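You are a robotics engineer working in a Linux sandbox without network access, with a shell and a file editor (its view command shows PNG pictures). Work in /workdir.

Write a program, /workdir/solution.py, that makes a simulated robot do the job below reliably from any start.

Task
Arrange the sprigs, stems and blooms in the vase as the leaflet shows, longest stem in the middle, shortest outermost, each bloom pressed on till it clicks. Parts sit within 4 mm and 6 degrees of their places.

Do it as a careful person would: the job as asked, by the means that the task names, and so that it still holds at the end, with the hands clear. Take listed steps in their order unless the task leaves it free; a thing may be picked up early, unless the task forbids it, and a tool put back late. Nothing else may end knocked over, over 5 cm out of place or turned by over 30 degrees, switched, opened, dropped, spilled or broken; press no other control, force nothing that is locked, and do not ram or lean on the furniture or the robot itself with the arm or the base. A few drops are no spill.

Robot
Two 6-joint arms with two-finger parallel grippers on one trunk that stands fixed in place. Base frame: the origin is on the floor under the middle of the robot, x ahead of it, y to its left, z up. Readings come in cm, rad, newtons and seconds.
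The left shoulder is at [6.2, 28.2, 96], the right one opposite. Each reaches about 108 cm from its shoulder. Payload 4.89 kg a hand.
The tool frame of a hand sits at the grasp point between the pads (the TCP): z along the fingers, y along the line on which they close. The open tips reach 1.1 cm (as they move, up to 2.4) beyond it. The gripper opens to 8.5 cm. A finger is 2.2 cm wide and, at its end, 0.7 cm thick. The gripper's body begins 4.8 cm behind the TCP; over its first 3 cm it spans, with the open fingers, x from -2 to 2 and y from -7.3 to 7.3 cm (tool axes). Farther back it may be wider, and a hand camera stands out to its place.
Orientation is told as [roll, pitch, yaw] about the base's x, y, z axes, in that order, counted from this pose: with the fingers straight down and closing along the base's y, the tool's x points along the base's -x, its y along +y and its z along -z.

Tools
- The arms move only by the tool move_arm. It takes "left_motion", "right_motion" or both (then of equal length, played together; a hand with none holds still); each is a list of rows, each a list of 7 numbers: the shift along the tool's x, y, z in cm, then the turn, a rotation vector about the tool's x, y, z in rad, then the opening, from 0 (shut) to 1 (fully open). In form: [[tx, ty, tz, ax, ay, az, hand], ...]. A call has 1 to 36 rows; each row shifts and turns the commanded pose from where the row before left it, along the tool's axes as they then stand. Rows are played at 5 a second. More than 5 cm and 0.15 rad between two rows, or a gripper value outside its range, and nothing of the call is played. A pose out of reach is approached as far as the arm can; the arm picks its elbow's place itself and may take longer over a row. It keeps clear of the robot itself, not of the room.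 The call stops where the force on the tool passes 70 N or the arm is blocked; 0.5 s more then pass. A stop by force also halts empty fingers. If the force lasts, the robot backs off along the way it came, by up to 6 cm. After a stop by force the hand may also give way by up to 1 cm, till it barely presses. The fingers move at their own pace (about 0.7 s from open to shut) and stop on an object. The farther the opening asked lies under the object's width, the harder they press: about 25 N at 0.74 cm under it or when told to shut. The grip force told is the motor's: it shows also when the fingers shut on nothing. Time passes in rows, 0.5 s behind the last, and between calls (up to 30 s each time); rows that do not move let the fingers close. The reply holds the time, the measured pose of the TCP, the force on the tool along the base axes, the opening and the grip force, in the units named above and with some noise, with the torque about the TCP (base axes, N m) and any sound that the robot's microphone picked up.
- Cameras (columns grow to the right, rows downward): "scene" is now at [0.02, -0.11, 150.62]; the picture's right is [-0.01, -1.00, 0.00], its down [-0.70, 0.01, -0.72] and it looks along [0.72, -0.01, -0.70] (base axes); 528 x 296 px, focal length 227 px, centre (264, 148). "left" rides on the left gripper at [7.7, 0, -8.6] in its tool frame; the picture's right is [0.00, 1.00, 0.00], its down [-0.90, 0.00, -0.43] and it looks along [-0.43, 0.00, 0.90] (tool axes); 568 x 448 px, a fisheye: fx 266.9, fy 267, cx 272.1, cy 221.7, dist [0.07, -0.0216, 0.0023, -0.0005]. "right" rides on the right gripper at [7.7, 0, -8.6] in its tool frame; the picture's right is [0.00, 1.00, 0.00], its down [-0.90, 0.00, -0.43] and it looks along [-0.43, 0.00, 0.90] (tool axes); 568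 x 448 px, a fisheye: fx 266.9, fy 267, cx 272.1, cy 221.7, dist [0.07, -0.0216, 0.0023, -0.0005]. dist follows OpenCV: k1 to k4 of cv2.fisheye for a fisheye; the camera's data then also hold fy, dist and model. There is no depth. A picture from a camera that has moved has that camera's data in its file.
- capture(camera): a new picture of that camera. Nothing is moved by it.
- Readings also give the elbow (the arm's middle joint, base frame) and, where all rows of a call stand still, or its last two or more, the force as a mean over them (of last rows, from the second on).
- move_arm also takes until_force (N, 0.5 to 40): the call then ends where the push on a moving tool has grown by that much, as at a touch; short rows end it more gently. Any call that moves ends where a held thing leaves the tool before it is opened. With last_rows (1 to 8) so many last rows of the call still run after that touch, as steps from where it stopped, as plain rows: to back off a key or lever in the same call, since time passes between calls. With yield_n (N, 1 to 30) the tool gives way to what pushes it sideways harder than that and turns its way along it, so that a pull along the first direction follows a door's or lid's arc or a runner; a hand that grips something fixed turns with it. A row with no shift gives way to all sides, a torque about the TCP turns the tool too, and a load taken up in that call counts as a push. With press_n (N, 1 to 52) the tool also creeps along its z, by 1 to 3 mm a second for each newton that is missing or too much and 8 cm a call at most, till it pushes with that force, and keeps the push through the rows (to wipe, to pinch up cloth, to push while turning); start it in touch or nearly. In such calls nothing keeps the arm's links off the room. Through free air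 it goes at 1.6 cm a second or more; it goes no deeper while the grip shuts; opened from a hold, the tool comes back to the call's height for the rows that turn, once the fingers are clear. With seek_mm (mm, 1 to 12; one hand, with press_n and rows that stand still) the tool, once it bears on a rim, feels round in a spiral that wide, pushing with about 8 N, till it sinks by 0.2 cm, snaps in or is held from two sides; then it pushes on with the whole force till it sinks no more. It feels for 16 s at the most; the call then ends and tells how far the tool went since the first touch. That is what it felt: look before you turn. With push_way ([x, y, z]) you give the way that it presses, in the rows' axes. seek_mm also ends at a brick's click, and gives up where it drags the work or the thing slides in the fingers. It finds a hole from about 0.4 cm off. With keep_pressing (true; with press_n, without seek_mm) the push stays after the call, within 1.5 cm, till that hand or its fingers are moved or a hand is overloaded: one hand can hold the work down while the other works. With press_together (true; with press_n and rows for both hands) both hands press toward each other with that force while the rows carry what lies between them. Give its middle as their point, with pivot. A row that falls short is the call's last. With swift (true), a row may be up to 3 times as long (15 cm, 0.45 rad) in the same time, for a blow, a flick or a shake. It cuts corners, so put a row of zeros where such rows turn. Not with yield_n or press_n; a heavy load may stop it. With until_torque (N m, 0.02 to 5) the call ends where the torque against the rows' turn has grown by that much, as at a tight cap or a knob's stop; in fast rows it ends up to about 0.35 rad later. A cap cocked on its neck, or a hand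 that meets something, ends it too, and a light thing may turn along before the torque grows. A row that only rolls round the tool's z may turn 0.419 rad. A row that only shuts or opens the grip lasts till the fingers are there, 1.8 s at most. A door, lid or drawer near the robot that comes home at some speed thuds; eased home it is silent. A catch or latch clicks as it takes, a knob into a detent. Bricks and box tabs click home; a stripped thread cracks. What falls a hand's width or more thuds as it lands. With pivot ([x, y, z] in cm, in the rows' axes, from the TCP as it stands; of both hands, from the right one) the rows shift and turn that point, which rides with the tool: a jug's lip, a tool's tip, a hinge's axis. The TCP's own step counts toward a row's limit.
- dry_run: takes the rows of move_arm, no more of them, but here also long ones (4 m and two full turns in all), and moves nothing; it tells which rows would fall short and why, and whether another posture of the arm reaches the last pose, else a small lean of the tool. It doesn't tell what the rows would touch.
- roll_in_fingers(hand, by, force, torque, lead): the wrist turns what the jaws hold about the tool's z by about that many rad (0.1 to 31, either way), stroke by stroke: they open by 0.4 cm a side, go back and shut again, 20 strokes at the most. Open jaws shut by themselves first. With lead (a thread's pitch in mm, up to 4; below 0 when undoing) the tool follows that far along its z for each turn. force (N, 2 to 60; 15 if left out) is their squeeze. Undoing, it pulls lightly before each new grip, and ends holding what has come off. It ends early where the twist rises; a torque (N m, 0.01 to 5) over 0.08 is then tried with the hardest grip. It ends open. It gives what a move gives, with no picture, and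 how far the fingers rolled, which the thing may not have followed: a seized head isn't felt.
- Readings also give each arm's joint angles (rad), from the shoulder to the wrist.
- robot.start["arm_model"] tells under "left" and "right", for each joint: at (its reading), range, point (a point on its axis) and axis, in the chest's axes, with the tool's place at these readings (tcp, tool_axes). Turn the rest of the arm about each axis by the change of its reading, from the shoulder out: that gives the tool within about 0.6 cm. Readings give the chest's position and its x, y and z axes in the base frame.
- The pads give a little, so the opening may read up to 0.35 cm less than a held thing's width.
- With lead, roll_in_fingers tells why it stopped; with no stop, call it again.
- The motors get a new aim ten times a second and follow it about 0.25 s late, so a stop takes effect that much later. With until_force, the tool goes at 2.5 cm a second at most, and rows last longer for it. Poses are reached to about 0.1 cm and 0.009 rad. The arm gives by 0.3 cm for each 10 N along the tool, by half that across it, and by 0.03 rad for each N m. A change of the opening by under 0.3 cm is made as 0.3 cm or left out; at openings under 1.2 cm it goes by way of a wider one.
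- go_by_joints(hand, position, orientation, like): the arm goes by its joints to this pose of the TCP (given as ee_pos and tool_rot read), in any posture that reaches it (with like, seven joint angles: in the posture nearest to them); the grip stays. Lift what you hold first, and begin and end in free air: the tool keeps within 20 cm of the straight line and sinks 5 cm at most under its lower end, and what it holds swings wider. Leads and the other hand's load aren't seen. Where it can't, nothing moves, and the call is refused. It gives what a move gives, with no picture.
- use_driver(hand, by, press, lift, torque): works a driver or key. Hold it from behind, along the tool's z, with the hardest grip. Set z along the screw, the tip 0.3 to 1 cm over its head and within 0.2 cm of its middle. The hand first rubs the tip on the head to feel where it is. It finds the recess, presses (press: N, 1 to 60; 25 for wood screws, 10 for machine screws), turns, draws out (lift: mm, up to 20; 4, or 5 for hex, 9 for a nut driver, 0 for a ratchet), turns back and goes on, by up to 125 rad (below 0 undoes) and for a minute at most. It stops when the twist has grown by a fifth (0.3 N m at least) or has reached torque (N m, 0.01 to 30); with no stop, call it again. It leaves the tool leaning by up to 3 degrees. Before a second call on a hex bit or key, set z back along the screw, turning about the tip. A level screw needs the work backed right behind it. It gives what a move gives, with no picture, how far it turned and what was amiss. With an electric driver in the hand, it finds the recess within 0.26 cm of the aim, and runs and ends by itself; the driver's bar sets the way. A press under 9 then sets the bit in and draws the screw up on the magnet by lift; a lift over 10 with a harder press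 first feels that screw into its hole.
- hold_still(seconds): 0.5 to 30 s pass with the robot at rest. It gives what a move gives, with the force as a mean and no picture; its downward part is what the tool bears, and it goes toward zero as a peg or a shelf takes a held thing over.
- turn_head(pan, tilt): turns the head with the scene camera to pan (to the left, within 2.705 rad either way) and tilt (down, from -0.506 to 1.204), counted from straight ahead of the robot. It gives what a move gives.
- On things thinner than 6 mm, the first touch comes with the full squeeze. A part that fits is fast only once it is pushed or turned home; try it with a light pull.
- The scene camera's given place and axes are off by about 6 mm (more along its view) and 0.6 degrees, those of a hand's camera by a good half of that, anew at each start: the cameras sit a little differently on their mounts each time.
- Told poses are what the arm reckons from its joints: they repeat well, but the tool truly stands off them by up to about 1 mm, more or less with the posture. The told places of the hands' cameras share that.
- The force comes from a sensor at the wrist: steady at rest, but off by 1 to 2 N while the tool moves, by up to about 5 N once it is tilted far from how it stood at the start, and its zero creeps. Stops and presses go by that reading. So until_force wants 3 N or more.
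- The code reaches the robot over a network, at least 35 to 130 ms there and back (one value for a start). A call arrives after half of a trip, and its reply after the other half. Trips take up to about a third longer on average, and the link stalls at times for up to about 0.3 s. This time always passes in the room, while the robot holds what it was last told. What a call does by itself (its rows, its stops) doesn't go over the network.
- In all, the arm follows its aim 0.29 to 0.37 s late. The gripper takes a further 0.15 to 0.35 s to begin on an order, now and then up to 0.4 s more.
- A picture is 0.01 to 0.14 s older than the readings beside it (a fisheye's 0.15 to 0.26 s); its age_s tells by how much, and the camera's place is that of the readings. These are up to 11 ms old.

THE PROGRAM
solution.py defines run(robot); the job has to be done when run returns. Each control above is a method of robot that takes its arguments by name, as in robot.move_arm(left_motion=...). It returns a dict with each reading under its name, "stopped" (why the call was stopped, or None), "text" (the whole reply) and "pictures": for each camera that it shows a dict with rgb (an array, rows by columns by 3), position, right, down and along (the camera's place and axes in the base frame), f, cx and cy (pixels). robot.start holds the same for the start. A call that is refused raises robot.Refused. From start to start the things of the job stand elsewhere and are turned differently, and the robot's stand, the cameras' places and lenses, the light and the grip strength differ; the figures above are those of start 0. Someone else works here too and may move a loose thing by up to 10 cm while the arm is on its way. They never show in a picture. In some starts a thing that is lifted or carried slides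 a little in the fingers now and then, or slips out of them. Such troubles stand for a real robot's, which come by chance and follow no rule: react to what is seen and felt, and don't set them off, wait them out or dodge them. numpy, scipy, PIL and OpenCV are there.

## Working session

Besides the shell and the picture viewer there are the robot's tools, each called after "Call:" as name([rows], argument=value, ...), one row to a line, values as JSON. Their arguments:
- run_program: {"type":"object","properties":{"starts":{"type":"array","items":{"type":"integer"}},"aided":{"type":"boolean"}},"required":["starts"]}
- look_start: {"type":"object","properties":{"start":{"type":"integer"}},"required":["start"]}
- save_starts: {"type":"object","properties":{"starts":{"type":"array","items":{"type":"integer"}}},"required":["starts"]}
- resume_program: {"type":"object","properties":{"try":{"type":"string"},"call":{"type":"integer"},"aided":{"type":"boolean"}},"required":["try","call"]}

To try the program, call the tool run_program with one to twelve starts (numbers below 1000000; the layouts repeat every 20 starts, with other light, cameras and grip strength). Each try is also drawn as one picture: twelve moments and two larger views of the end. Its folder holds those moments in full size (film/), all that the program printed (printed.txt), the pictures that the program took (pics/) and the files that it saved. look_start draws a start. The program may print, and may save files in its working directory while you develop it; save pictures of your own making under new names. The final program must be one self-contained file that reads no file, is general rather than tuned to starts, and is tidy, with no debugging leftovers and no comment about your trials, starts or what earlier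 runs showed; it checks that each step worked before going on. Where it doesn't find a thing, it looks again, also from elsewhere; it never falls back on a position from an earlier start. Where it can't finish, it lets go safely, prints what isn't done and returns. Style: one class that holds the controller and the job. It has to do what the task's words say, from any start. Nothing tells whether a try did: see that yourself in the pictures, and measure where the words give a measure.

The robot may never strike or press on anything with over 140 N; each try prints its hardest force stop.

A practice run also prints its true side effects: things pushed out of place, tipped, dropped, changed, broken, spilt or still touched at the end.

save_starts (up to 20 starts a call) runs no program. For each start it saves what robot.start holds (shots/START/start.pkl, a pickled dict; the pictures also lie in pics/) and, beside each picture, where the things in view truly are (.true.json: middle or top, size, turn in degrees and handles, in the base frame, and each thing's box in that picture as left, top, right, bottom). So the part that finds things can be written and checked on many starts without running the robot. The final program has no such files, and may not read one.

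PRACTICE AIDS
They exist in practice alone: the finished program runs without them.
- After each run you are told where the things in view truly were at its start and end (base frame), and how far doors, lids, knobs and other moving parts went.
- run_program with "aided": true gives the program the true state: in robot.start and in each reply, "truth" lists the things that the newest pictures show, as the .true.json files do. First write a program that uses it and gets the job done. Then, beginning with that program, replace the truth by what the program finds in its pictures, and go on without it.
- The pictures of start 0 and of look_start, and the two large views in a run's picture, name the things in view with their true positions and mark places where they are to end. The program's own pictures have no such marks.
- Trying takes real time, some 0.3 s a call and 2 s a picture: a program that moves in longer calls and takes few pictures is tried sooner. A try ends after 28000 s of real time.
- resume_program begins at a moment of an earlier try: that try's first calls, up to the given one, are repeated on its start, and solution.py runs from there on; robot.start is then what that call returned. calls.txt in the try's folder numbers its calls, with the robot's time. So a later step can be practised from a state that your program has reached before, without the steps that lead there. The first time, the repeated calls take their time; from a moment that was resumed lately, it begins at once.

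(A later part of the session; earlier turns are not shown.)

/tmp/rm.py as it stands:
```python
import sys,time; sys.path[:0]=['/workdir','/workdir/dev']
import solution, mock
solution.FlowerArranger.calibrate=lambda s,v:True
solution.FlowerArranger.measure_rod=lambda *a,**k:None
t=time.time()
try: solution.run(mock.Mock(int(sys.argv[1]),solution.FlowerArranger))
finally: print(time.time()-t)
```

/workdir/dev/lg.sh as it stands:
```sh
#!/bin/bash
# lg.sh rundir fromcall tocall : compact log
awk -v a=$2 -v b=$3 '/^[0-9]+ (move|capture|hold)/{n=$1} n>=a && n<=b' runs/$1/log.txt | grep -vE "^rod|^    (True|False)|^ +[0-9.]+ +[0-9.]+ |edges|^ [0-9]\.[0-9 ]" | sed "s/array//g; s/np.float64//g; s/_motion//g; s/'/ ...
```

```bash
cd /workdir && ls runs | tail -30; ls runs/018_start22 | grep -v "^c[0-9]" | head -40; cat dev/t3.py; cat dev/rm.py
```

```text
011_start0
012_start0
013_start0
014_start0
015_start20
015_start25
016_start21
016_start22
016_start23
016_start26
016_start27
016_start29
016_start30
016_start33
016_start35
016_start36
016_start37
016_start39
017_start20
017_start21
017_start22
017_start23
017_start25
017_start26
018_start20
018_start21
018_start22
018_start23
018_start25
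018_start26
calls.txt
film
film.png
job044.pkl
log.txt
pics
printed.txt
solution.py

def run(robot):
    t0 = _tm.time()
    tap = Tap(robot); job = tap.job = FlowerArranger(tap)
    job.explore(); save(job, f'job{tap.n:03d}.pkl')
    x, y = job.vase[:2, 3]
    if x > 83 or (x > 80 and y < 5):
        for p in job.parts[:3]:
            log('STEP', p.name, p.hole, 'call', tap.n); save(job, f'job{tap.n:03d}.pkl')
            print(job.do_step(p), end=' ')
        return
    stem, bloom = (job.parts[7], job.parts[9]) if y < 2 else (job.parts[11], job.parts[12])
    job.do_step(stem)
    def truth():
        T = job.state['truth']; out = []
        for t in T:
            if t['centre'][2] > 82 and ('bloom' in t['name'] or 'stem' in t['name']):
                out.append((np.array(t['centre'][:2]) - job.place_of(bloom)[:2, 3], t['tilt'], t['name']))
        return sorted(out, key=lambda o: 'stem' in o[2])
    def note(*a): log('X', *a, 'gap', job.gap(hand_[0]), 'tcp', job.tool(hand_[0])[:2, 3] - job.place_of(bloom)[:2, 3], *[f'{o[2][:5]} {o[0]} t{o[1]}' for o in truth()])
    def wait(s): job.state = tap.hold_still(seconds=s)
    hand_ = []
    def finish(hand):
        hand_.append(hand); job.press(hand)
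        job.look(OTHER[hand], carry(job.place_of(stem), np.outer([5, 8, 11, 14], UP)), 1, (5, 18), (25,), axis=UP, without=job.parts)
        wait(.5); note('pressed', job.clicked)
        b = truth()[0][0]
        job.settle(hand, shifted(job.tool(hand), np.r_[-b, 0])); note('centred')
        job.set_gap(hand, 5.05); wait(1.5); note('ajar')
        job.set_gap(hand, 6.2); wait(3); note('open')
        job.held[hand] = bloom.in_hand = None
        z = job.tool(hand)[2, 3]; nominal = job.place_of(bloom)[:3, 3]
        for k, gap in enumerate((4.95, 0, 5.1, 4.85, 0, 5.0, 4.9, 4.7)):
            b = truth()[0][0]
            if np.linalg.norm(b) < .3:
                wait(4); note('still')
                job.set_gap(hand, 0); T = job.tool(hand)
                job.slide(hand, shifted(T, .5 * T[:3, 1]), .2); job.set_gap(hand, 6.4); job.slide(hand, T, .2); wait(1); note('knocked')
                b = truth()[0][0]
            T = job.tool(hand); y = np.r_[unit(b + 1e-6), 0]; y = y * np.sign(y @ T[:3, 1] + 1e-9)
            opts = [pose(np.c_[np.cross(s * y, -UP), s * y, -UP], [*nominal[:2], z]) for s in (1, -1)]
            goal = next(o for o in opts if abs(job.inverse(hand, o)[0, 5]) < 2.8)
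            job.slide(hand, shifted(T, 4 * UP), 2); job.slide(hand, shifted(goal, 4 * UP)); job.slide(hand, goal, 1); job.settle(hand, goal)
            job.set_gap(hand, 5.6); job.set_gap(hand, gap); wait(1); note('caged', gap)
            if gap < 4.8: job.set_gap(hand, 5.05); wait(1); note('ajar')
            job.set_gap(hand, 6.4); wait(3); note('open')
        bloom.placed = True; bloom.frame = job.place_of(bloom)
    job.finish = finish
    job.do_step(bloom)
    print('real', round(_tm.time() - t0), 'sim', job.state['time'])
# rm.py SETNUM... : whole job on the kinematic mock, parts as detected in the survey set
import sys; sys.path.insert(0,'/workdir/dev')
from off import *
import sol, mock
V='v' in sys.argv
sol.log=lambda *a: print(*a) if V or a[0] in('PLAN','HOVER') and 'q' not in sys.argv else None
for d in SETS:
    if d[-2:] not in sys.argv[1:]: continue
    n=int(d[-2:]); old,g=dataset(d); vs=g['calib']+g['survey']
    m=mock.Mock(n,FlowerArranger); job=FlowerArranger(m)
    job.vase,job.table,job.lens_fix=old.vase,old.table,old.lens_fix
    f=f'/tmp/p_{d}.pkl'
    if not os.path.exists(f):
        job.spot_boards(vs); job.spot_leaflet(vs); job.identify(vs+sum([v for k,v in g.items() if isinstance(k,tuple)],[]))
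        pickle.dump((job.boards,job.leaflet,[p.frame for p in job.parts]),open(f,'wb'))
    job.boards,job.leaflet,fr=pickle.load(open(f,'rb')); job.unexplored=0
    for p,F in zip(job.parts,fr): p.frame=F
    job.measure=lambda v,p,F:F if len(v)>1 else None
    job.measure_bloom=lambda v,c,F,**k:F
    job.align_rod=lambda v,F,*a:F
    job.refine_vase=lambda *a:True
    job.agreement=lambda *a:1.0
    job.fingers_on=lambda *a:True
    job.search=lambda *a:print('SEARCH')
    job.make_view=lambda hand,pic:SimpleNamespace(frame=job.tool(hand)@job.mount[hand])
    mv=m.move_arm
    def move(**kw):
        r=mv(**kw)
        for h in HANDS:
            if h+'_motion' in kw:
                if job.held[h] and job.opening[h]==0: r[h+'_finger_gap']=job.width(job.held[h])
                if kw.get('until_force')==TOUCH_FORCE and job.held[h].kind=='bloom': r['stopped']='x'
        if kw.get('until_force')==PRESS_FORCE: r['text']='heard: snap'
        return r
    m.move_arm=move
    for name in ('route','hand_over','aim','enter','meeting_place','lay_down'):
        def wrap(f=getattr(job,name),name=name):
            def w(*a,**k):
                t=time.time(); r=f(*a,**k); job.cnt[name]=job.cnt.get(name,0)+1
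                if r is None or r is False: job.cnt[name+'_FAIL']=job.cnt.get(name+'_FAIL',0)+1
                return r
            return w
        setattr(job,name,wrap())
    print('=====',d,'vase',job.vase[:2,3],round(np.degrees(np.arctan2(job.vase[1,0],job.vase[0,0]))))
    for h in HANDS: job.set_gap(h,IDLE_GAP)
    for p in job.parts:
        job.cnt={}; t0=time.time(); s0=job.state['time']
        if p.frame is None and not any(o.frame is not None and o.name==p.name for o in job.loose()):
            p.placed,p.frame=True,job.place_of(p); print(p.name,'not detected'); continue
        ok=job.do_step(p)
        print(f"{p.name:7}",ok,'cpu',round(time.time()-t0),'sim',round(job.state['time']-s0),job.cnt,flush=True)
        if not ok:
            for h in HANDS: job.held[h]=None
            p.placed,p.frame,p.in_hand=True,job.place_of(p),None
```

View /workdir/start0/pics/000_scene.png

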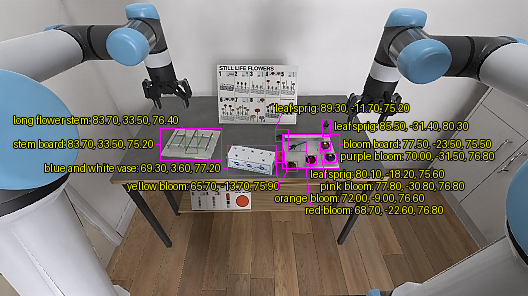

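```bash
cd /workdir && grep -nE "STEP|PLAN|HOVER|AIM|FINISH|INSPECT|LOST|moved|hand-over|found" runs/018_start23/log.txt | sed 's/  */ /g' | cut -c1-200 | head -80
```

```text
70: found pink [ 83.55 -26.1 74.78] [ 0.01 -0. 1. ] (array([ 83.55, -26.1 , 74.78]), array([ 0.01, -0. , 1. ]), np.float64(1.0))
71: found red [ 72.79 -17.87 74.79] [-0.11 -0.01 0.99] (array([ 72.79, -17.87, 74.79]), array([-0.11, -0.01, 0.99]), np.float64(1.0))
72: found yellow [73.85 -7.75 74.77] [ 0.01 -0. 1. ] (array([73.85, -7.75, 74.77]), array([ 0.01, -0. , 1. ]), np.float64(1.0))
73: found purple [ 72.79 -29.35 74.74] [-0.05 -0.01 1. ] (array([ 72.79, -29.35, 74.74]), array([-0.05, -0.01, 1. ]), np.float64(0.9743589743589743))
74: found orange [ 82.14 -14.52 74.76] [-0.05 0.03 1. ] (array([ 82.14, -14.52, 74.76]), array([-0.05, 0.03, 1. ]), np.float64(0.9714285714285714))
76: found long [98.85 37.21 76.41] [-1. -0.01 -0. ] (array([82.39, 37.03, 76.42]), array([1. , 0.01, 0. ]), np.float64(1.0))
78: found medium [97.2 46.21 76.44] [-1. -0.01 -0. ] None
79: found sprig [93.92 -5.54 74.26] [ 0.2 -0.98 0.1 ] (array([93.92, -5.56, 74.31]), array([ 0.19, -0.98, 0.09]), np.float64(1.0))
81: found medium [97.4 28.21 76.41] [-1. -0.01 -0. ] (array([83.97, 28.03, 76.4 ]), array([1. , 0.01, 0. ]), np.float64(1.0))
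82: found sprig [ 90.37 -26.48 74.88] [-0.02 -0.02 1. ] (array([ 90.07, -26.47, 74.89]), array([ 0.04, -0.02, 1. ]), np.float64(0.9565217391304348))
83: found sprig [ 92.99 -17.04 78.32] [-0.83 0.52 -0.2 ] (array([ 93.07, -17.03, 78.32]), array([-0.84, 0.51, -0.19]), np.float64(0.9848484848484849))
85: found short [95.75 41.68 76.41] [-1. -0.01 0. ] (array([85.34, 41.58, 76.43]), array([1. , 0.01, 0. ]), np.float64(1.0))
87: found short [85.5 32.55 76.42] [1. 0.01 0. ] (array([85.43, 32.54, 76.41]), array([1. , 0.01, 0. ]), np.float64(1.0))
100: found medium [97.2 46.2 76.44] [-1. -0.01 -0. ] (array([83.79, 46.06, 76.42]), array([1. , 0.01, 0. ]), np.float64(1.0))
101:STEP sprig 6 call 50
102:PLAN sprig [ 90.07 -26.47 74.89] [ 0.04 -0.02 1. ] 1.181648986334646 right [ 89.05 -26.76 80.8 ] [ 0.67 0.11 -0.73]
109:HOVER right 0.4623337372111832
116:AIM 2 expected [ 0. -0. 1. 86.72 8.84 82.15] seen [ 0.17 0.08 0.98 86.23 8.72 82. ] mouth [86.71 8.9 80.51] [ 0. 0. 1. 86.71 8.9 80.51]
155:HOVER right 0.4986164622301391
162:AIM 2 expected [ 0. 0. 1. 86.71 8.88 81.96] seen [ 0. 0. 1. 86.71 8.91 82.01] mouth [86.68 8.89 80.51] [ 0. 0. 1. 86.68 8.89 80.51]
174: FINISH sprig False 1.0
175:STEP sprig 5 call 107
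176:PLAN sprig [ 93.07 -17.03 78.32] [-0.84 0.51 -0.19] 2.86158648470462 right [ 91.96 -16.67 80.2 ] [ 0.01 0.14 -0.99]
182:HOVER right inf
188: hand-over [ -0.86 0.5 -0.01 92.37 -17.45 84.68] [ -0.86 0.51 -0. 90.65 -16.34 84.75]
194:HOVER right inf
201: hand-over [ -0.85 0.5 0.14 89.14 -16.21 90.06] [ -0.81 0.59 0.01 89.16 -16.18 89.94]
205:HOVER right inf
212: hand-over [ -0.96 0.27 -0.09 89.86 -11.42 84.98] [ -0.93 0.34 -0.16 89.9 -11.28 84.94]
216:HOVER right inf
223: hand-over [ -0.67 0.51 -0.54 88.47 -13.93 89.5 ] [ -0.58 0.51 -0.64 88.45 -13.88 89.43]
227:HOVER right inf
234: hand-over [-0.56 0.72 -0.41 85.35 -9.49 93.68] [-0.49 0.7 -0.53 85.44 -9.56 93.59]
238:HOVER right inf
245: hand-over [ -0.08 1. 0.06 77.66 -15.16 86.88] [ -0.08 0.99 -0.13 77.52 -15.32 86.71]
251:HOVER right inf
258: hand-over [ -0.05 0.97 -0.22 83.15 -14.3 84.69] None
264:HOVER right inf
271: hand-over [ 0.01 0.78 -0.63 76.99 20.67 86.97] None
277:HOVER right inf
284: hand-over [ 0.51 0.73 -0.45 72.28 28.7 85.76] [ 0.58 0.34 -0.74 72.46 28.43 85.43]
301: found sprig [66.6 20.63 74.42] [0.63 0.77 0.08] (array([66.42, 20.36, 74.36]), array([0.63, 0.77, 0.1 ]), np.float64(1.0))
302:PLAN sprig [66.42 20.36 74.36] [0.63 0.77 0.1 ] 1.9067886956587479 left [70.24 25.05 76.87] [-0.26 -0.32 -0.91]
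308:HOVER left 0.7481733647805736
315:AIM 2 expected [-0. -0. 1. 82.02 5.25 82.01] seen [ 0.02 0.07 1. 82.05 5.3 82.27] mouth [82.02 5.12 80.39] [ 0. 0. 1. 82.02 5.12 80.39]
327: FINISH sprig False 1.0
328:STEP sprig 7 call 227
329:PLAN sprig [93.92 -5.56 74.31] [ 0.19 -0.98 0.09] inf left [95.07 -6.05 74.37] [-0.75 -0.66 0.05]
330:PLAN sprig [93.92 -5.56 74.31] [ 0.19 -0.98 0.09] 3.26127316583388 right [ 95.41 -14.78 77.67] [ 0.15 -0.07 -0.99]
354: found sprig [76.2 21.6 74.43] [0. 1. 0.] (array([76.24, 21.5 , 74.38]), array([0.02, 1. , 0.1 ]), np.float64(1.0))
355:PLAN sprig [76.24 21.5 74.38] [0.02 1. 0.1 ] 2.291252978565855 left [76.33 27.56 76.85] [-0.01 -0.41 -0.91]
361:HOVER left 0.8593518106288734
368:AIM 2 expected [ 0. -0. 1. 91.32 12.64 81.84] seen [-0.02 0.03 1. 91.42 12.63 82.32] mouth [91.32 12.63 80.43] [ 0. 0. 1. 91.32 12.63 80.43]
379: FINISH sprig False 1.0
```

```bash
cd /workdir && grep -E "^X|STEP|PLAN|HOVER|AIM|ENTER|FINISH|INSPECT|LOST|moved|hand-over" runs/018_start22/log.txt | sed 's/  */ /g' | cut -c1-220 | head -60
```

```text
PLAN long [78.82 42.13 76.3 ] [ 0.98 -0.19 0.01] 2.4915546794834977 left [85.76 40.59 78.06] [-0.23 0.17 -0.96]
HOVER left 1.2002031265160849
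AIM 2 expected [ 0. 0. 1. 79.9 9.84 82.12] seen [ 0. -0. 1. 79.89 9.91 81.97] mouth [79.82 9.79 80.42] [ 0. 0. 1. 79.82 9.79 80.42]
 ENTER [0. 0. 0.] True 0.74
 FINISH long False 0.96
PLAN orange [ 81.17 -14.04 74.75] [0. 0. 1.] 0.5866563873153359 left [ 80.93 -13.9 78.51] [ 0.22 -0.13 -0.97]
HOVER left 0.20626925785928166
AIM 2 expected [-0.01 0.01 1. 79.77 9.82 95.12] seen [ 0.01 0.05 1. 79.63 9.84 95.13] mouth [79.82 9.79 93.72] [ 0.01 0.01 1. 79.83 9.79 93.7 ]
 ENTER [0. 0. 0.] False 0.58
X pressed False gap 4.83 tcp [-0.39 -0.12] orang [-0.12 -0.09] t7 long [-0.02 0.11] t0
X centred gap 4.83 tcp [-0.3 0. ] orang [-0.12 0.01] t7 long [-0.02 0.11] t0
X ajar gap 5.09 tcp [-0.31 0.01] orang [-0.42 -0.09] t1 long [-0.22 0.01] t1
X open gap 6.27 tcp [-0.31 0.01] orang [-0.52 -0.29] t2 long [-0.32 -0.09] t2
X caged 4.95 gap 4.96 tcp [0.03 0.04] orang [ 0.08 -0.39] t2 long [ 0.08 -0.19] t2
X open gap 6.46 tcp [0.03 0.04] orang [-0.02 -0.59] t2 long [-0.02 -0.29] t2
X caged 0 gap 4.77 tcp [ 0.01 -0.04] orang [-0.52 -0.09] t3 long [-0.22 0.01] t2
X ajar gap 5.09 tcp [ 0.01 -0.04] orang [-0.62 -0.19] t2 long [-0.32 -0.09] t2
X open gap 6.37 tcp [ 0.01 -0.04] orang [-0.62 -0.19] t2 long [-0.32 -0.09] t2
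X caged 5.1 gap 5.09 tcp [0.02 0.01] orang [-0.12 -0.09] t1 long [-0.02 0.01] t1
X open gap 6.4 tcp [0.02 0.01] orang [-0.12 -0.09] t1 long [-0.02 0.01] t1
X still gap 6.4 tcp [0.02 0.01] orang [-0.12 -0.09] t1 long [-0.02 0.01] t1
X knocked gap 6.4 tcp [ 0.01 -0.05] orang [0.48 0.11] t2 long [0.18 0.01] t2
X caged 4.85 gap 4.93 tcp [-0.02 0.04] orang [-0.02 0.01] t0 long [-0.02 0.01] t0
X open gap 6.4 tcp [-0.02 0.04] orang [-0.02 0.01] t0 long [-0.02 0.01] t0
X still gap 6.4 tcp [-0.02 0.04] orang [-0.02 0.01] t0 long [-0.02 0.01] t0
X knocked gap 6.43 tcp [0.02 0.06] orang [0.48 0.11] t2 long [0.18 0.01] t2
X caged 0 gap 4.8 tcp [-0. -0.04] orang [-0.12 0.21] t1 long [-0.12 0.11] t0
X ajar gap 5.06 tcp [-0. -0.03] orang [-0.22 0.21] t1 long [-0.12 0.11] t1
X open gap 6.43 tcp [-0. -0.03] orang [-0.22 0.21] t1 long [-0.12 0.11] t1
X caged 5.0 gap 5.06 tcp [-0.06 0.03] orang [-0.12 0.11] t0 long [-0.12 0.01] t0
X open gap 6.43 tcp [-0.06 0.03] orang [-0.12 0.11] t0 long [-0.12 0.01] t0
X still gap 6.43 tcp [-0.06 0.03] orang [-0.12 0.11] t0 long [-0.12 0.01] t0
X knocked gap 6.4 tcp [-0.02 0. ] orang [ 0.38 -0.29] t2 long [ 0.18 -0.09] t2
X caged 4.9 gap 4.93 tcp [ 0.04 -0.02] orang [0.18 0.01] t1 long [-0.02 0.01] t1
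X open gap 6.4 tcp [ 0.05 -0.04] orang [0.68 0.01] t2 long [0.28 0.01] t2
X caged 4.7 gap 4.8 tcp [0.05 0. ] orang [-0.02 -0.39] t2 long [-0.02 -0.19] t1
X ajar gap 5.09 tcp [0.05 0. ] orang [ 0.18 -0.49] t2 long [-0.02 -0.19] t2
X open gap 6.46 tcp [0.05 0.01] orang [ 0.28 -0.59] t2 long [ 0.08 -0.19] t2
```

```bash
cd /workdir && grep -n "X pressed" runs/018_start22/log.txt; awk 'NR>=135 && NR<=175' runs/018_start22/log.txt | sed "s/array//g; s/np.float64//g; s/_motion//g; s/'//g; s/  */ /g" | cut -c1-330; cat runs/018_start22/printed.txt | tail -20
```

```text
141:X pressed False gap 4.83 tcp [-0.39 -0.12] orang [-0.12 -0.09] t7 long  [-0.02  0.11] t0
 ENTER [0. 0. 0.] False 0.58
81 move t 200.1 {left: 3} | l [79.43, 9.71, 96.92] [0.051, -0.258, -0.38] F[-1.0, 0.0, 0.3] gap 4.83 25.4 
82 move t 203.8 {left: 16, until_force: 19.0} | l [79.46, 9.73, 96.6] [0.054, -0.27, -0.38] F[-0.3, -0.2, 2.6] gap 4.83 24.6 stopped in row 16 (left hand): the force on the tool changed by as much as was asked; the commanded pose now lies on the rows line, as far along as the tool got 
83 move t 207.4 {right: 14} | r [76.31, -3.45, 90.98] [0.019, -1.087, 1.292] F[1.7, -2.3, -0.7] gap 1.92 0.1 
84 capture right
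85 hold t 208.6 {seconds: 0.5} | l [79.43, 9.67, 96.59] [0.057, -0.26, -0.382] F[-0.6, -0.5, 3.1] gap 4.83 25.1 | r [76.3, -3.46, 90.97] [0.021, -1.087, 1.292] F[1.9, -2.4, -0.7] gap 1.92 0.0 
X pressed False gap 4.83 tcp [-0.39 -0.12] orang [-0.12 -0.09] t7 long [-0.02 0.11] t0
86 move t 209.7 {left: 2} | l [79.52, 9.79, 96.57] [0.056, -0.26, -0.382] F[-0.7, -0.5, 3.3] gap 4.83 25.0 
X centred gap 4.83 tcp [-0.3 0. ] orang [-0.12 0.01] t7 long [-0.02 0.11] t0
87 move t 211.3 {left: 1} | l [79.51, 9.8, 96.49] [0.056, -0.26, -0.382] F[-0.4, -0.3, 0.3] gap 5.09 0.1 
88 hold t 213.3 {seconds: 1.5} | l [79.51, 9.8, 96.48] [0.056, -0.26, -0.382] F[-0.3, -0.3, 0.4] gap 5.09 0.0 | r [76.31, -3.45, 90.97] [0.021, -1.087, 1.292] F[2.0, -2.7, -0.6] gap 1.92 0.0 
X ajar gap 5.09 tcp [-0.31 0.01] orang [-0.42 -0.09] t1 long [-0.22 0.01] t1
89 move t 214.5 {left: 1} | l [79.51, 9.8, 96.49] [0.056, -0.26, -0.382] F[-0.4, 0.0, 0.1] gap 6.27 0.1 
90 hold t 218.0 {seconds: 3} | l [79.51, 9.8, 96.48] [0.056, -0.26, -0.382] F[-0.3, -0.2, 0.3] gap 6.27 0.0 | r [76.31, -3.45, 90.97] [0.021, -1.087, 1.292] F[2.0, -2.6, -0.8] gap 1.92 0.0 
X open gap 6.27 tcp [-0.31 0.01] orang [-0.52 -0.29] t2 long [-0.32 -0.09] t2
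91 move t 219.3 {left: 3} | l [79.5, 9.8, 100.52] [0.056, -0.26, -0.382] F[-0.8, 0.3, -0.3] gap 6.27 0.2 
92 move t 221.2 {left: 6} | l [79.83, 9.77, 100.43] [-0.002, -0.002, -1.073] F[-0.5, -0.3, 1.1] gap 6.27 0.0 
93 move t 222.8 {left: 4} | l [79.81, 9.75, 96.52] [-0.002, -0.002, -1.063] F[-0.6, 0.2, -0.4] gap 6.27 0.0 
94 move t 223.9 {left: 2} | l [79.85, 9.84, 96.47] [0.0, -0.002, -1.063] F[-1.5, -0.1, 0.0] gap 6.27 0.1 
95 move t 225.0 {left: 2} | l [79.85, 9.83, 96.48] [0.002, 0.005, -1.072] F[-0.7, -0.2, 0.6] gap 6.27 0.0 
96 move t 226.3 {left: 1} | l [79.85, 9.83, 96.48] [0.002, 0.005, -1.072] F[-0.8, -0.3, 0.4] gap 5.7 0.0 
97 move t 227.6 {left: 1} | l [79.85, 9.83, 96.48] [0.002, 0.005, -1.072] F[-0.7, -0.2, 0.3] gap 4.96 0.1 
98 hold t 229.2 {seconds: 1} | l [79.85, 9.83, 96.48] [0.002, 0.005, -1.072] F[-1.0, -0.2, 0.2] gap 4.96 0.0 | r [76.29, -3.45, 90.98] [0.021, -1.087, 1.292] F[1.7, -2.7, -0.9] gap 1.92 0.1 
X caged 4.95 gap 4.96 tcp [0.03 0.04] orang [ 0.08 -0.39] t2 long [ 0.08 -0.19] t2
99 move t 230.5 {left: 1} | l [79.85, 9.83, 96.49] [0.002, 0.005, -1.072] F[-0.8, -0.4, 0.2] gap 6.46 0.1 
100 hold t 234.0 {seconds: 3} | l [79.85, 9.83, 96.48] [0.002, 0.005, -1.072] F[-0.8, -0.2, 0.3] gap 6.46 0.1 | r [76.29, -3.45, 90.98] [0.021, -1.087, 1.292] F[1.4, -2.7, -0.6] gap 1.92 0.1 
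X open gap 6.46 tcp [0.03 0.04] orang [-0.02 -0.59] t2 long [-0.02 -0.29] t2
101 move t 235.3 {left: 3} | l [79.79, 9.83, 100.45] [0.003, 0.005, -1.072] F[-0.3, 0.3, -0.3] gap 6.46 0.1 
102 move t 237.7 {left: 8} | l [79.88, 9.74, 100.45] [0.0, 0.002, -0.037] F[-0.7, 0.0, -0.3] gap 6.46 0.0 
103 move t 239.2 {left: 4} | l [79.86, 9.75, 96.57] [0.0, 0.002, -0.038] F[-0.4, -0.2, 0.4] gap 6.46 0.1 
104 move t 240.3 {left: 2} | l [79.81, 9.84, 96.38] [0.002, -0.007, -0.038] F[-0.6, -1.1, -0.1] gap 6.46 0.0 
105 move t 241.4 {left: 2} | l [79.8, 9.85, 96.5] [0.0, 0.002, -0.047] F[0.1, -0.4, 0.3] gap 6.46 0.0 
106 move t 242.5 {left: 2} | l [79.82, 9.74, 96.49] [0.0, 0.002, -0.038] F[-0.5, -0.8, -0.4] gap 6.46 0.1 
107 move t 243.8 {left: 1} | l [79.82, 9.75, 96.49] [0.0, 0.002, -0.038] F[-0.3, -1.0, -0.3] gap 5.7 0.0 
108 move t 245.8 {left: 1} | l [79.83, 9.75, 96.51] [0.0, 0.0, -0.038] F[-0.2, -0.9, -0.3] gap 4.77 24.6 
109 hold t 247.3 {seconds: 1} | l [79.83, 9.75, 96.51] [0.0, 0.0, -0.038] F[-0.6, -0.9, -0.4] gap 4.77 24.7 | r [76.29, -3.44, 90.98] [0.021, -1.087, 1.292] F[1.6, -2.5, -0.8] gap 1.92 0.0 
X caged 0 gap 4.77 tcp [ 0.01 -0.04] orang [-0.52 -0.09] t3 long [-0.22 0.01] t2
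110 move t 249.3 {left: 1} | l [79.83, 9.75, 96.51] [0.0, 0.0, -0.038] F[-0.4, -1.1, -0.3] gap 5.09 0.1 
111 hold t 250.9 {seconds: 1} | l [79.83, 9.75, 96.51] [0.0, 0.0, -0.038] F[-0.4, -0.8, -0.4] gap 5.09 0.0 | r [76.29, -3.45, 90.98] [0.021, -1.087, 1.292] F[1.8, -2.8, -0.5] gap 1.92 0.0 
X ajar gap 5.09 tcp [ 0.01 -0.04] orang [-0.62 -0.19] t2 long [-0.32 -0.09] t2
112 move t 252.4 {left: 1} | l [79.83, 9.75, 96.51] [0.0, 0.0, -0.038] F[-0.3, -0.9, -0.3] gap 6.37 0.1 
real 806 sim 395.5
```

```bash
cd /workdir && dev/lg.sh 018_start23 60 107 170; dev/lg.sh 018_start23 107 130 170
```

```text
60 move t 169.8 {left: 28} | l [82.94, 17.33, 86.32] [1.004, 0.021, 2.649] F[0.8, -1.2, -2.3] gap 1.88 0.1 
61 capture left
 vase [ 0.03 0.01 0.03 -0. ] 14 0.17150823225561
AIM 2 expected [ 0. -0. 1. 86.72 8.84 82.15] seen [ 0.17 0.08 0.98 86.23 8.72 82. ] mouth [86.71 8.9 80.51] [ 0. 0. 1. 86.71 8.9 80.51]
62 move t 175.4 {left: 22} | l [56.42, 33.59, 113.33] [0.017, -0.204, 0.005] F[0.4, -0.4, -0.2] gap 1.88 0.0 
63 move t 176.6 {right: 2} | r [85.09, 8.0, 87.83] [0.017, -0.974, 0.402] F[0.7, -1.4, 1.5] gap 0.55 25.7 
64 move t 177.9 {right: 3} | r [85.08, 8.1, 86.69] [0.002, -0.97, 0.414] F[1.1, -0.9, 1.5] gap 0.55 26.4 
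65 move t 179.7 {right: 8, until_force: 3.3} | r [85.08, 8.08, 86.2] [0.002, -0.97, 0.414] F[1.1, -1.2, 1.8] gap 0.55 25.9 STOP5
 ENTER [0. 0. 0.] False 0.15
66 move t 180.8 {right: 2} | r [85.08, 8.07, 86.73] [0.002, -0.97, 0.414] F[1.4, -1.0, 1.4] gap 0.55 25.0 
67 move t 182.0 {right: 2} | r [85.29, 8.08, 86.73] [0.002, -0.97, 0.414] F[0.9, -1.7, 1.2] gap 0.55 26.0 
68 move t 183.7 {right: 8, until_force: 3.3} | r [85.26, 8.07, 86.36] [0.002, -0.973, 0.414] F[1.1, -0.5, 3.3] gap 0.55 25.4 STOP5
 ENTER [0.22 0. 0. ] False -0.02
69 move t 184.7 {right: 1} | r [85.27, 8.1, 86.69] [0.002, -0.97, 0.414] F[1.9, -0.8, 1.7] gap 0.55 25.7 
70 move t 185.8 {right: 2} | r [84.88, 8.07, 86.66] [0.018, -0.974, 0.401] F[0.7, -1.0, 2.5] gap 0.55 25.7 
71 move t 187.9 {right: 8, until_force: 3.3} | r [84.9, 8.03, 85.92] [0.014, -0.975, 0.401] F[1.9, -0.9, 2.0] gap 0.55 25.4 STOP7
 ENTER [-0.22 0. 0. ] False 0.42
72 move t 189.1 {right: 2} | r [84.82, 8.03, 86.71] [0.019, -0.967, 0.396] F[0.6, -1.3, 1.0] gap 0.55 25.7 
73 move t 190.3 {right: 2} | r [85.24, 8.21, 86.74] [-0.002, -0.972, 0.414] F[1.0, -1.5, 1.7] gap 0.55 26.5 
74 move t 191.5 {right: 2} | r [85.15, 8.31, 86.74] [0.02, -0.968, 0.405] F[1.4, -1.9, 1.8] gap 0.55 24.9 
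75 move t 192.6 {right: 2} | r [85.15, 8.2, 86.64] [-0.002, -0.972, 0.414] F[1.5, -1.3, 1.8] gap 0.55 25.0 
76 move t 193.8 {right: 2} | r [85.24, 8.23, 86.68] [0.019, -0.969, 0.396] F[0.0, -1.6, 1.3] gap 0.55 25.6 
77 move t 195.6 {right: 8, until_force: 3.3} | r [85.22, 8.24, 86.4] [0.019, -0.969, 0.396] F[1.3, -1.3, 2.0] gap 0.55 25.5 STOP6
 ENTER [0.11 0.19 0. ] False -0.05
78 move t 196.5 {right: 1} | r [85.22, 8.23, 86.69] [0.019, -0.967, 0.396] F[1.3, -1.4, 1.4] gap 0.55 25.7 
79 move t 197.7 {right: 2} | r [84.93, 7.86, 86.64] [0.005, -0.972, 0.415] F[1.2, -0.8, 1.2] gap 0.55 26.0 
80 move t 199.6 {right: 8, until_force: 3.3} | r [85.0, 7.9, 86.21] [0.005, -0.974, 0.415] F[2.4, 0.7, 1.8] gap 0.55 25.9 STOP6
 ENTER [-0.11 -0.19 0. ] False 0.13
81 move t 200.7 {right: 2} | r [84.99, 7.91, 86.7] [0.005, -0.972, 0.415] F[0.7, -1.3, 2.0] gap 0.55 25.2 
82 move t 201.9 {right: 2} | r [84.9, 8.22, 86.72] [0.004, -0.972, 0.407] F[0.2, -1.1, 2.0] gap 0.55 26.2 
83 move t 203.1 {right: 2} | r [85.0, 8.23, 86.71] [0.005, -0.972, 0.416] F[0.4, -1.3, 1.8] gap 0.55 25.2 
84 move t 205.0 {right: 8, until_force: 3.3} | r [85.03, 8.21, 86.23] [-0.002, -0.97, 0.419] F[1.2, -3.6, 2.8] gap 0.55 25.5 STOP6
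 ENTER [-0.11 0.19 0. ] False 0.12
85 move t 206.2 {right: 2} | r [84.98, 8.25, 86.72] [0.005, -0.972, 0.415] F[0.7, -0.9, 1.3] gap 0.55 25.8 
86 move t 207.4 {right: 2} | r [85.19, 7.92, 86.71] [0.011, -0.967, 0.405] F[1.2, -0.4, 2.0] gap 0.55 25.4 
87 move t 208.5 {right: 2} | r [85.17, 7.81, 86.7] [0.011, -0.967, 0.405] F[0.6, -0.2, 2.4] gap 0.55 25.2 
88 move t 209.7 {right: 2} | r [85.16, 7.81, 86.7] [0.004, -0.976, 0.41] F[0.4, -1.1, 2.2] gap 0.55 25.7 
89 move t 210.9 {right: 2} | r [85.16, 7.93, 86.7] [0.01, -0.967, 0.405] F[0.7, -0.9, 1.9] gap 0.55 25.8 
90 move t 212.6 {right: 8, until_force: 3.3} | r [85.23, 7.93, 86.37] [0.01, -0.967, 0.405] F[0.4, -1.2, 2.9] gap 0.55 25.2 STOP5
 ENTER [ 0.11 -0.19 0. ] False -0.02
91 move t 213.6 {right: 1} | r [85.22, 7.89, 86.67] [0.01, -0.967, 0.405] F[0.8, -1.1, 1.0] gap 0.55 25.6 
92 move t 214.9 {right: 3} | r [85.21, 7.92, 88.23] [0.01, -0.967, 0.405] F[1.4, -1.3, 1.3] gap 0.55 25.7 
HOVER right 0.4986164622301391
93 move t 216.4 {right: 3} | r [85.11, 8.0, 87.79] [0.01, -0.967, 0.414] F[0.3, -1.2, 2.2] gap 0.55 25.2 
94 move t 220.2 {left: 13} | l [84.55, 16.12, 89.73] [-0.005, -0.824, -1.309] F[1.1, -1.6, -2.3] gap 1.88 0.1 
95 capture left
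96 move t 228.6 {left: 33} | l [76.18, 16.35, 87.2] [-1.229, 0.018, 1.529] F[-0.2, -0.4, -4.3] gap 1.88 0.1 
97 capture left
 vase [-0.03 0.01 0. -0. ] 16 0.1359421654558446
AIM 2 expected [ 0. 0. 1. 86.71 8.88 81.96] seen [ 0. 0. 1. 86.71 8.91 82.01] mouth [86.68 8.89 80.51] [ 0. 0. 1. 86.68 8.89 80.51]
98 move t 233.6 {left: 18} | l [56.49, 33.56, 113.49] [0.021, -0.199, -0.005] F[0.4, -0.8, -0.9] gap 1.88 0.1 
99 move t 234.6 {right: 1} | r [85.07, 8.04, 87.78] [0.004, -0.974, 0.419] F[0.9, -1.1, 1.3] gap 0.55 25.5 
100 move t 235.9 {right: 3} | r [84.97, 7.96, 86.66] [0.019, -0.977, 0.407] F[1.4, -1.3, 2.3] gap 0.55 26.0 
101 move t 237.1 {right: 2} | r [85.07, 7.97, 86.68] [0.011, -0.965, 0.413] F[0.5, -0.8, 1.4] gap 0.55 26.2 
102 move t 239.5 {right: 8, until_force: 3.3} | r [85.05, 7.97, 85.5] [0.011, -0.967, 0.414] F[1.4, -1.1, 2.3] gap 0.55 25.5 
 ENTER [0. 0. 0.] True 0.8
103 move t 241.5 {right: 6, until_force: 6} | r [85.05, 7.96, 83.67] [0.01, -0.965, 0.414] F[1.0, -1.9, 2.3] gap 0.55 25.9 
104 move t 243.1 {right: 1} | r [85.04, 7.96, 83.68] [0.01, -0.965, 0.414] F[1.1, -2.2, 2.2] gap 1.27 1.8 
105 move t 244.8 {right: 5} | r [80.92, 6.1, 86.75] [0.011, -0.967, 0.414] F[1.2, -0.3, 1.8] gap 1.2 0.1 
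106 capture right
107 move t 246.5 {right: 1} | r [80.93, 6.11, 86.76] [0.01, -0.965, 0.413] F[1.1, -0.5, 1.9] gap 1.88 0.1 
 FINISH sprig False 1.0
STEP sprig 5 call 107
PLAN sprig [ 93.07 -17.03 78.32] [-0.84 0.51 -0.19] 2.86158648470462 right [ 91.96 -16.67 80.2 ] [ 0.01 0.14 -0.99]
107 move t 246.5 {right: 1} | r [80.93, 6.11, 86.76] [0.01, -0.965, 0.413] F[1.1, -0.5, 1.9] gap 1.88 0.1 
 FINISH sprig False 1.0
STEP sprig 5 call 107
PLAN sprig [ 93.07 -17.03 78.32] [-0.84 0.51 -0.19] 2.86158648470462 right [ 91.96 -16.67 80.2 ] [ 0.01 0.14 -0.99]
108 move t 253.3 {right: 15} | r [91.83, -17.43, 85.71] [0.131, 0.063, -0.508] F[-0.2, 1.0, 0.5] gap 1.88 0.1 
109 capture right
110 move t 256.6 {right: 6, until_force: 7} | r [92.05, -16.71, 80.21] [0.124, 0.057, -0.508] F[-0.4, 0.4, 0.5] gap 1.88 0.1 
111 move t 257.9 {right: 1} | r [92.05, -16.72, 80.21] [0.124, 0.057, -0.508] F[-0.6, 0.2, 0.5] gap 0.55 25.6 
112 move t 259.7 {right: 5} | r [92.03, -16.7, 85.15] [0.118, 0.066, -0.508] F[-0.1, -0.5, -0.7] gap 0.55 25.7 
HOVER right inf
113 move t 262.1 {right: 7} | r [91.07, -18.4, 86.12] [0.801, 0.168, -0.347] F[1.6, 0.6, 1.6] gap 0.55 25.1 
114 move t 266.4 {left: 17} | l [88.68, -12.8, 93.23] [0.005, -1.262, -1.312] F[1.0, -1.4, -3.7] gap 1.88 0.0 
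115 capture left
116 move t 270.7 {left: 15} | l [86.07, -12.71, 93.46] [-0.002, -0.482, -0.797] F[0.7, -1.5, -1.4] gap 1.88 0.1 
117 capture left
 hand-over [ -0.86 0.5 -0.01 92.37 -17.45 84.68] [ -0.86 0.51 -0. 90.65 -16.34 84.75]
118 move t 272.6 {left: 4} | l [82.56, -13.3, 90.4] [0.298, -0.508, -0.681] F[0.7, -0.8, -1.9] gap 1.88 0.1 
119 move t 275.6 {left: 6, until_force: 7} | l [85.41, -13.52, 85.9] [0.298, -0.501, -0.679] F[-4.1, 1.6, 1.4] gap 1.96 1.1 
120 move t 277.6 {left: 1} | l [85.45, -13.45, 85.92] [0.3, -0.496, -0.675] F[-3.5, 2.7, 1.4] gap 1.51 26.0 
121 move t 279.6 {left: 1} | l [85.54, -13.45, 85.78] [0.302, -0.501, -0.675] F[-0.8, 2.4, 0.5] gap 1.96 1.0 
122 move t 281.4 {left: 5} | l [82.48, -13.27, 90.27] [0.296, -0.501, -0.679] F[0.3, -0.8, -2.3] gap 1.92 0.0 
HOVER right inf
123 move t 285.2 {left: 15} | l [56.33, 33.48, 113.47] [0.023, -0.202, 0.0] F[0.3, -1.0, -1.0] gap 1.92 0.0 
124 move t 287.1 {right: 5} | r [89.85, -18.14, 91.46] [0.653, 0.332, -0.373] F[0.5, 0.5, 1.9] gap 0.53 25.3 
125 move t 291.3 {left: 16} | l [92.76, -8.9, 94.25] [-0.876, 0.023, 0.229] F[1.0, -1.5, -2.6] gap 1.92 0.1 
126 capture left
127 move t 293.9 {left: 8} | l [89.48, -8.73, 96.95] [-0.389, -0.171, 0.809] F[0.9, -1.0, -2.0] gap 1.92 0.1 
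128 capture left
 hand-over [ -0.85 0.5 0.14 89.14 -16.21 90.06] [ -0.81 0.59 0.01 89.16 -16.18 89.94]
129 move t 298.0 {left: 14} | l [81.88, -11.64, 95.82] [0.094, -0.515, -0.668] F[0.4, -0.9, -1.7] gap 1.92 0.0 
130 move t 301.0 {left: 6, until_force: 7} | l [84.04, -12.66, 91.72] [0.103, -0.513, -0.681] F[0.4, -0.8, -2.3] gap 1.92 0.1 STOP6
```

```bash
cd /workdir && python3 dev/lean.py runs/017_start20 runs/017_start22 | grep -v leaf | cut -c1-220; grep -n "^82 move" runs/018_start22/log.txt | cut -c300-800; for s in 20 25 26; do echo == $s; grep -E "^X" runs/018_start$s/log.txt | head -4 | sed 's/  */ /g'; done
```

```text
runs/017_start20
0 pink bloom | 182 [-0.11, -0.14] z91.2 t0 | 194 [0.06, 0.01] z88.9 t0
0 short flow | 127 [-0.06, 0.08] z87.5 t1 | 138 [0.06, 0.01] z82.1 t0
1 medium flo | 239 [-0.03, 0.12] z89.1 t1 | 250 [-0.13, 0.1] z83.7 t2 | 308 [0.24, -0.12] z83.6 t2
1 yellow blo | 296 [0.09, 0.05] z94.4 t1 | 308 [0.43, -0.07] z91.9 t2 | 379 [0.5, 0.06] z91.9 t2
2 long flowe | 369 [-0.12, -0.18] z90.5 t0 | 379 [-0.05, -0.05] z85.2 t1 | 383 [-0.05, -0.05] z85.1 t0 | 414 [0.26, -0.07] z85.1 t2
2 orange blo | 402 [-0.11, 0.14] z97.3 t1 | 414 [0.6, -0.19] z94.9 t2
3 medium flo | 271 [-0.1, -0.13] z89.1 t0 | 285 [0.07, 0.01] z83.6 t0 | 348 [0.12, -0.18] z83.6 t2
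3 purple blo | 319 [0.07, 0.01] z94.3 t3 | 348 [0.29, -0.44] z91.9 t2
4 red bloom | 204 [-0.07, -0.09] z91.2 t1 | 218 [-0.0, 0.03] z88.9 t0 | 250 [0.07, 0.16] z88.9 t0
4 short flow | 159 [-0.1, 0.01] z87.6 t0 | 172 [-0.03, 0.13] z82.1 t0
runs/017_start22
0 pink bloom | 217 [-0.07, 0.12] z91.4 t0 | 232 [-0.05, 0.26] z88.9 t2
0 short flow | 162 [-0.04, -0.1] z87.6 t1 | 175 [-0.09, -0.02] z82.1 t0 | 232 [-0.07, 0.12] z82.2 t2
1 medium flo | 274 [0.05, -0.1] z89.4 t0 | 285 [0.05, -0.1] z83.6 t0 | 338 [0.16, -0.26] z83.6 t3
1 yellow blo | 327 [-0.01, -0.02] z94.6 t1 | 338 [0.34, -0.5] z91.9 t3 | 356 [0.48, -0.53] z91.9 t3
2 long flowe | 396 [0.07, -0.02] z90.6 t0 | 409 [0.01, 0.06] z85.2 t1 | 444 [-0.21, 0.02] z85.1 t2
2 orange blo | 430 [0.04, -0.16] z97.4 t1 | 444 [-0.63, 0.09] z94.9 t2
3 medium flo | 306 [0.04, -0.22] z89.2 t0 | 316 [0.01, -0.0] z83.6 t0 | 375 [0.03, 0.14] z83.6 t2
3 purple blo | 362 [0.01, -0.0] z94.4 t1 | 375 [-0.01, 0.36] z91.9 t2
4 red bloom | 243 [-0.04, -0.34] z91.3 t1 | 254 [0.38, -0.41] z88.9 t3
4 short flow | 196 [0.01, -0.06] z87.5 t0 | 207 [0.01, -0.06] z82.1 t0 | 254 [0.07, -0.14] z82.1 t3
ot 
== 20
X pressed True gap 4.74 tcp [0.12 0.12] orang [0.08 0.06] t1 long [0.08 0.06] t0
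X centred gap 4.74 tcp [0.01 0.03] orang [-0.02 0.06] t1 long [ 0.08 -0.04] t0
X ajar gap 5.09 tcp [0.02 0.02] orang [0.08 0.06] t0 long [0.08 0.06] t0
X open gap 6.14 tcp [0.02 0.02] orang [0.08 0.06] t0 long [0.08 0.06] t0
== 25
X pressed True gap 4.69 tcp [-0.4 -0.88] yello [ 0.01 -0.24] t2 mediu [ 0.01 -0.04] t1
X centred gap 4.69 tcp [-0.41 -0.68] yello [ 0.01 -0.04] t1 mediu [0.01 0.06] t0
X ajar gap 5.0 tcp [-0.33 -0.56] yello [-0.29 -0.64] t3 mediu [-0.19 -0.24] t3
X open gap 6.19 tcp [-0.33 -0.56] yello [-0.29 -0.64] t3 mediu [-0.19 -0.24] t3
== 26
```

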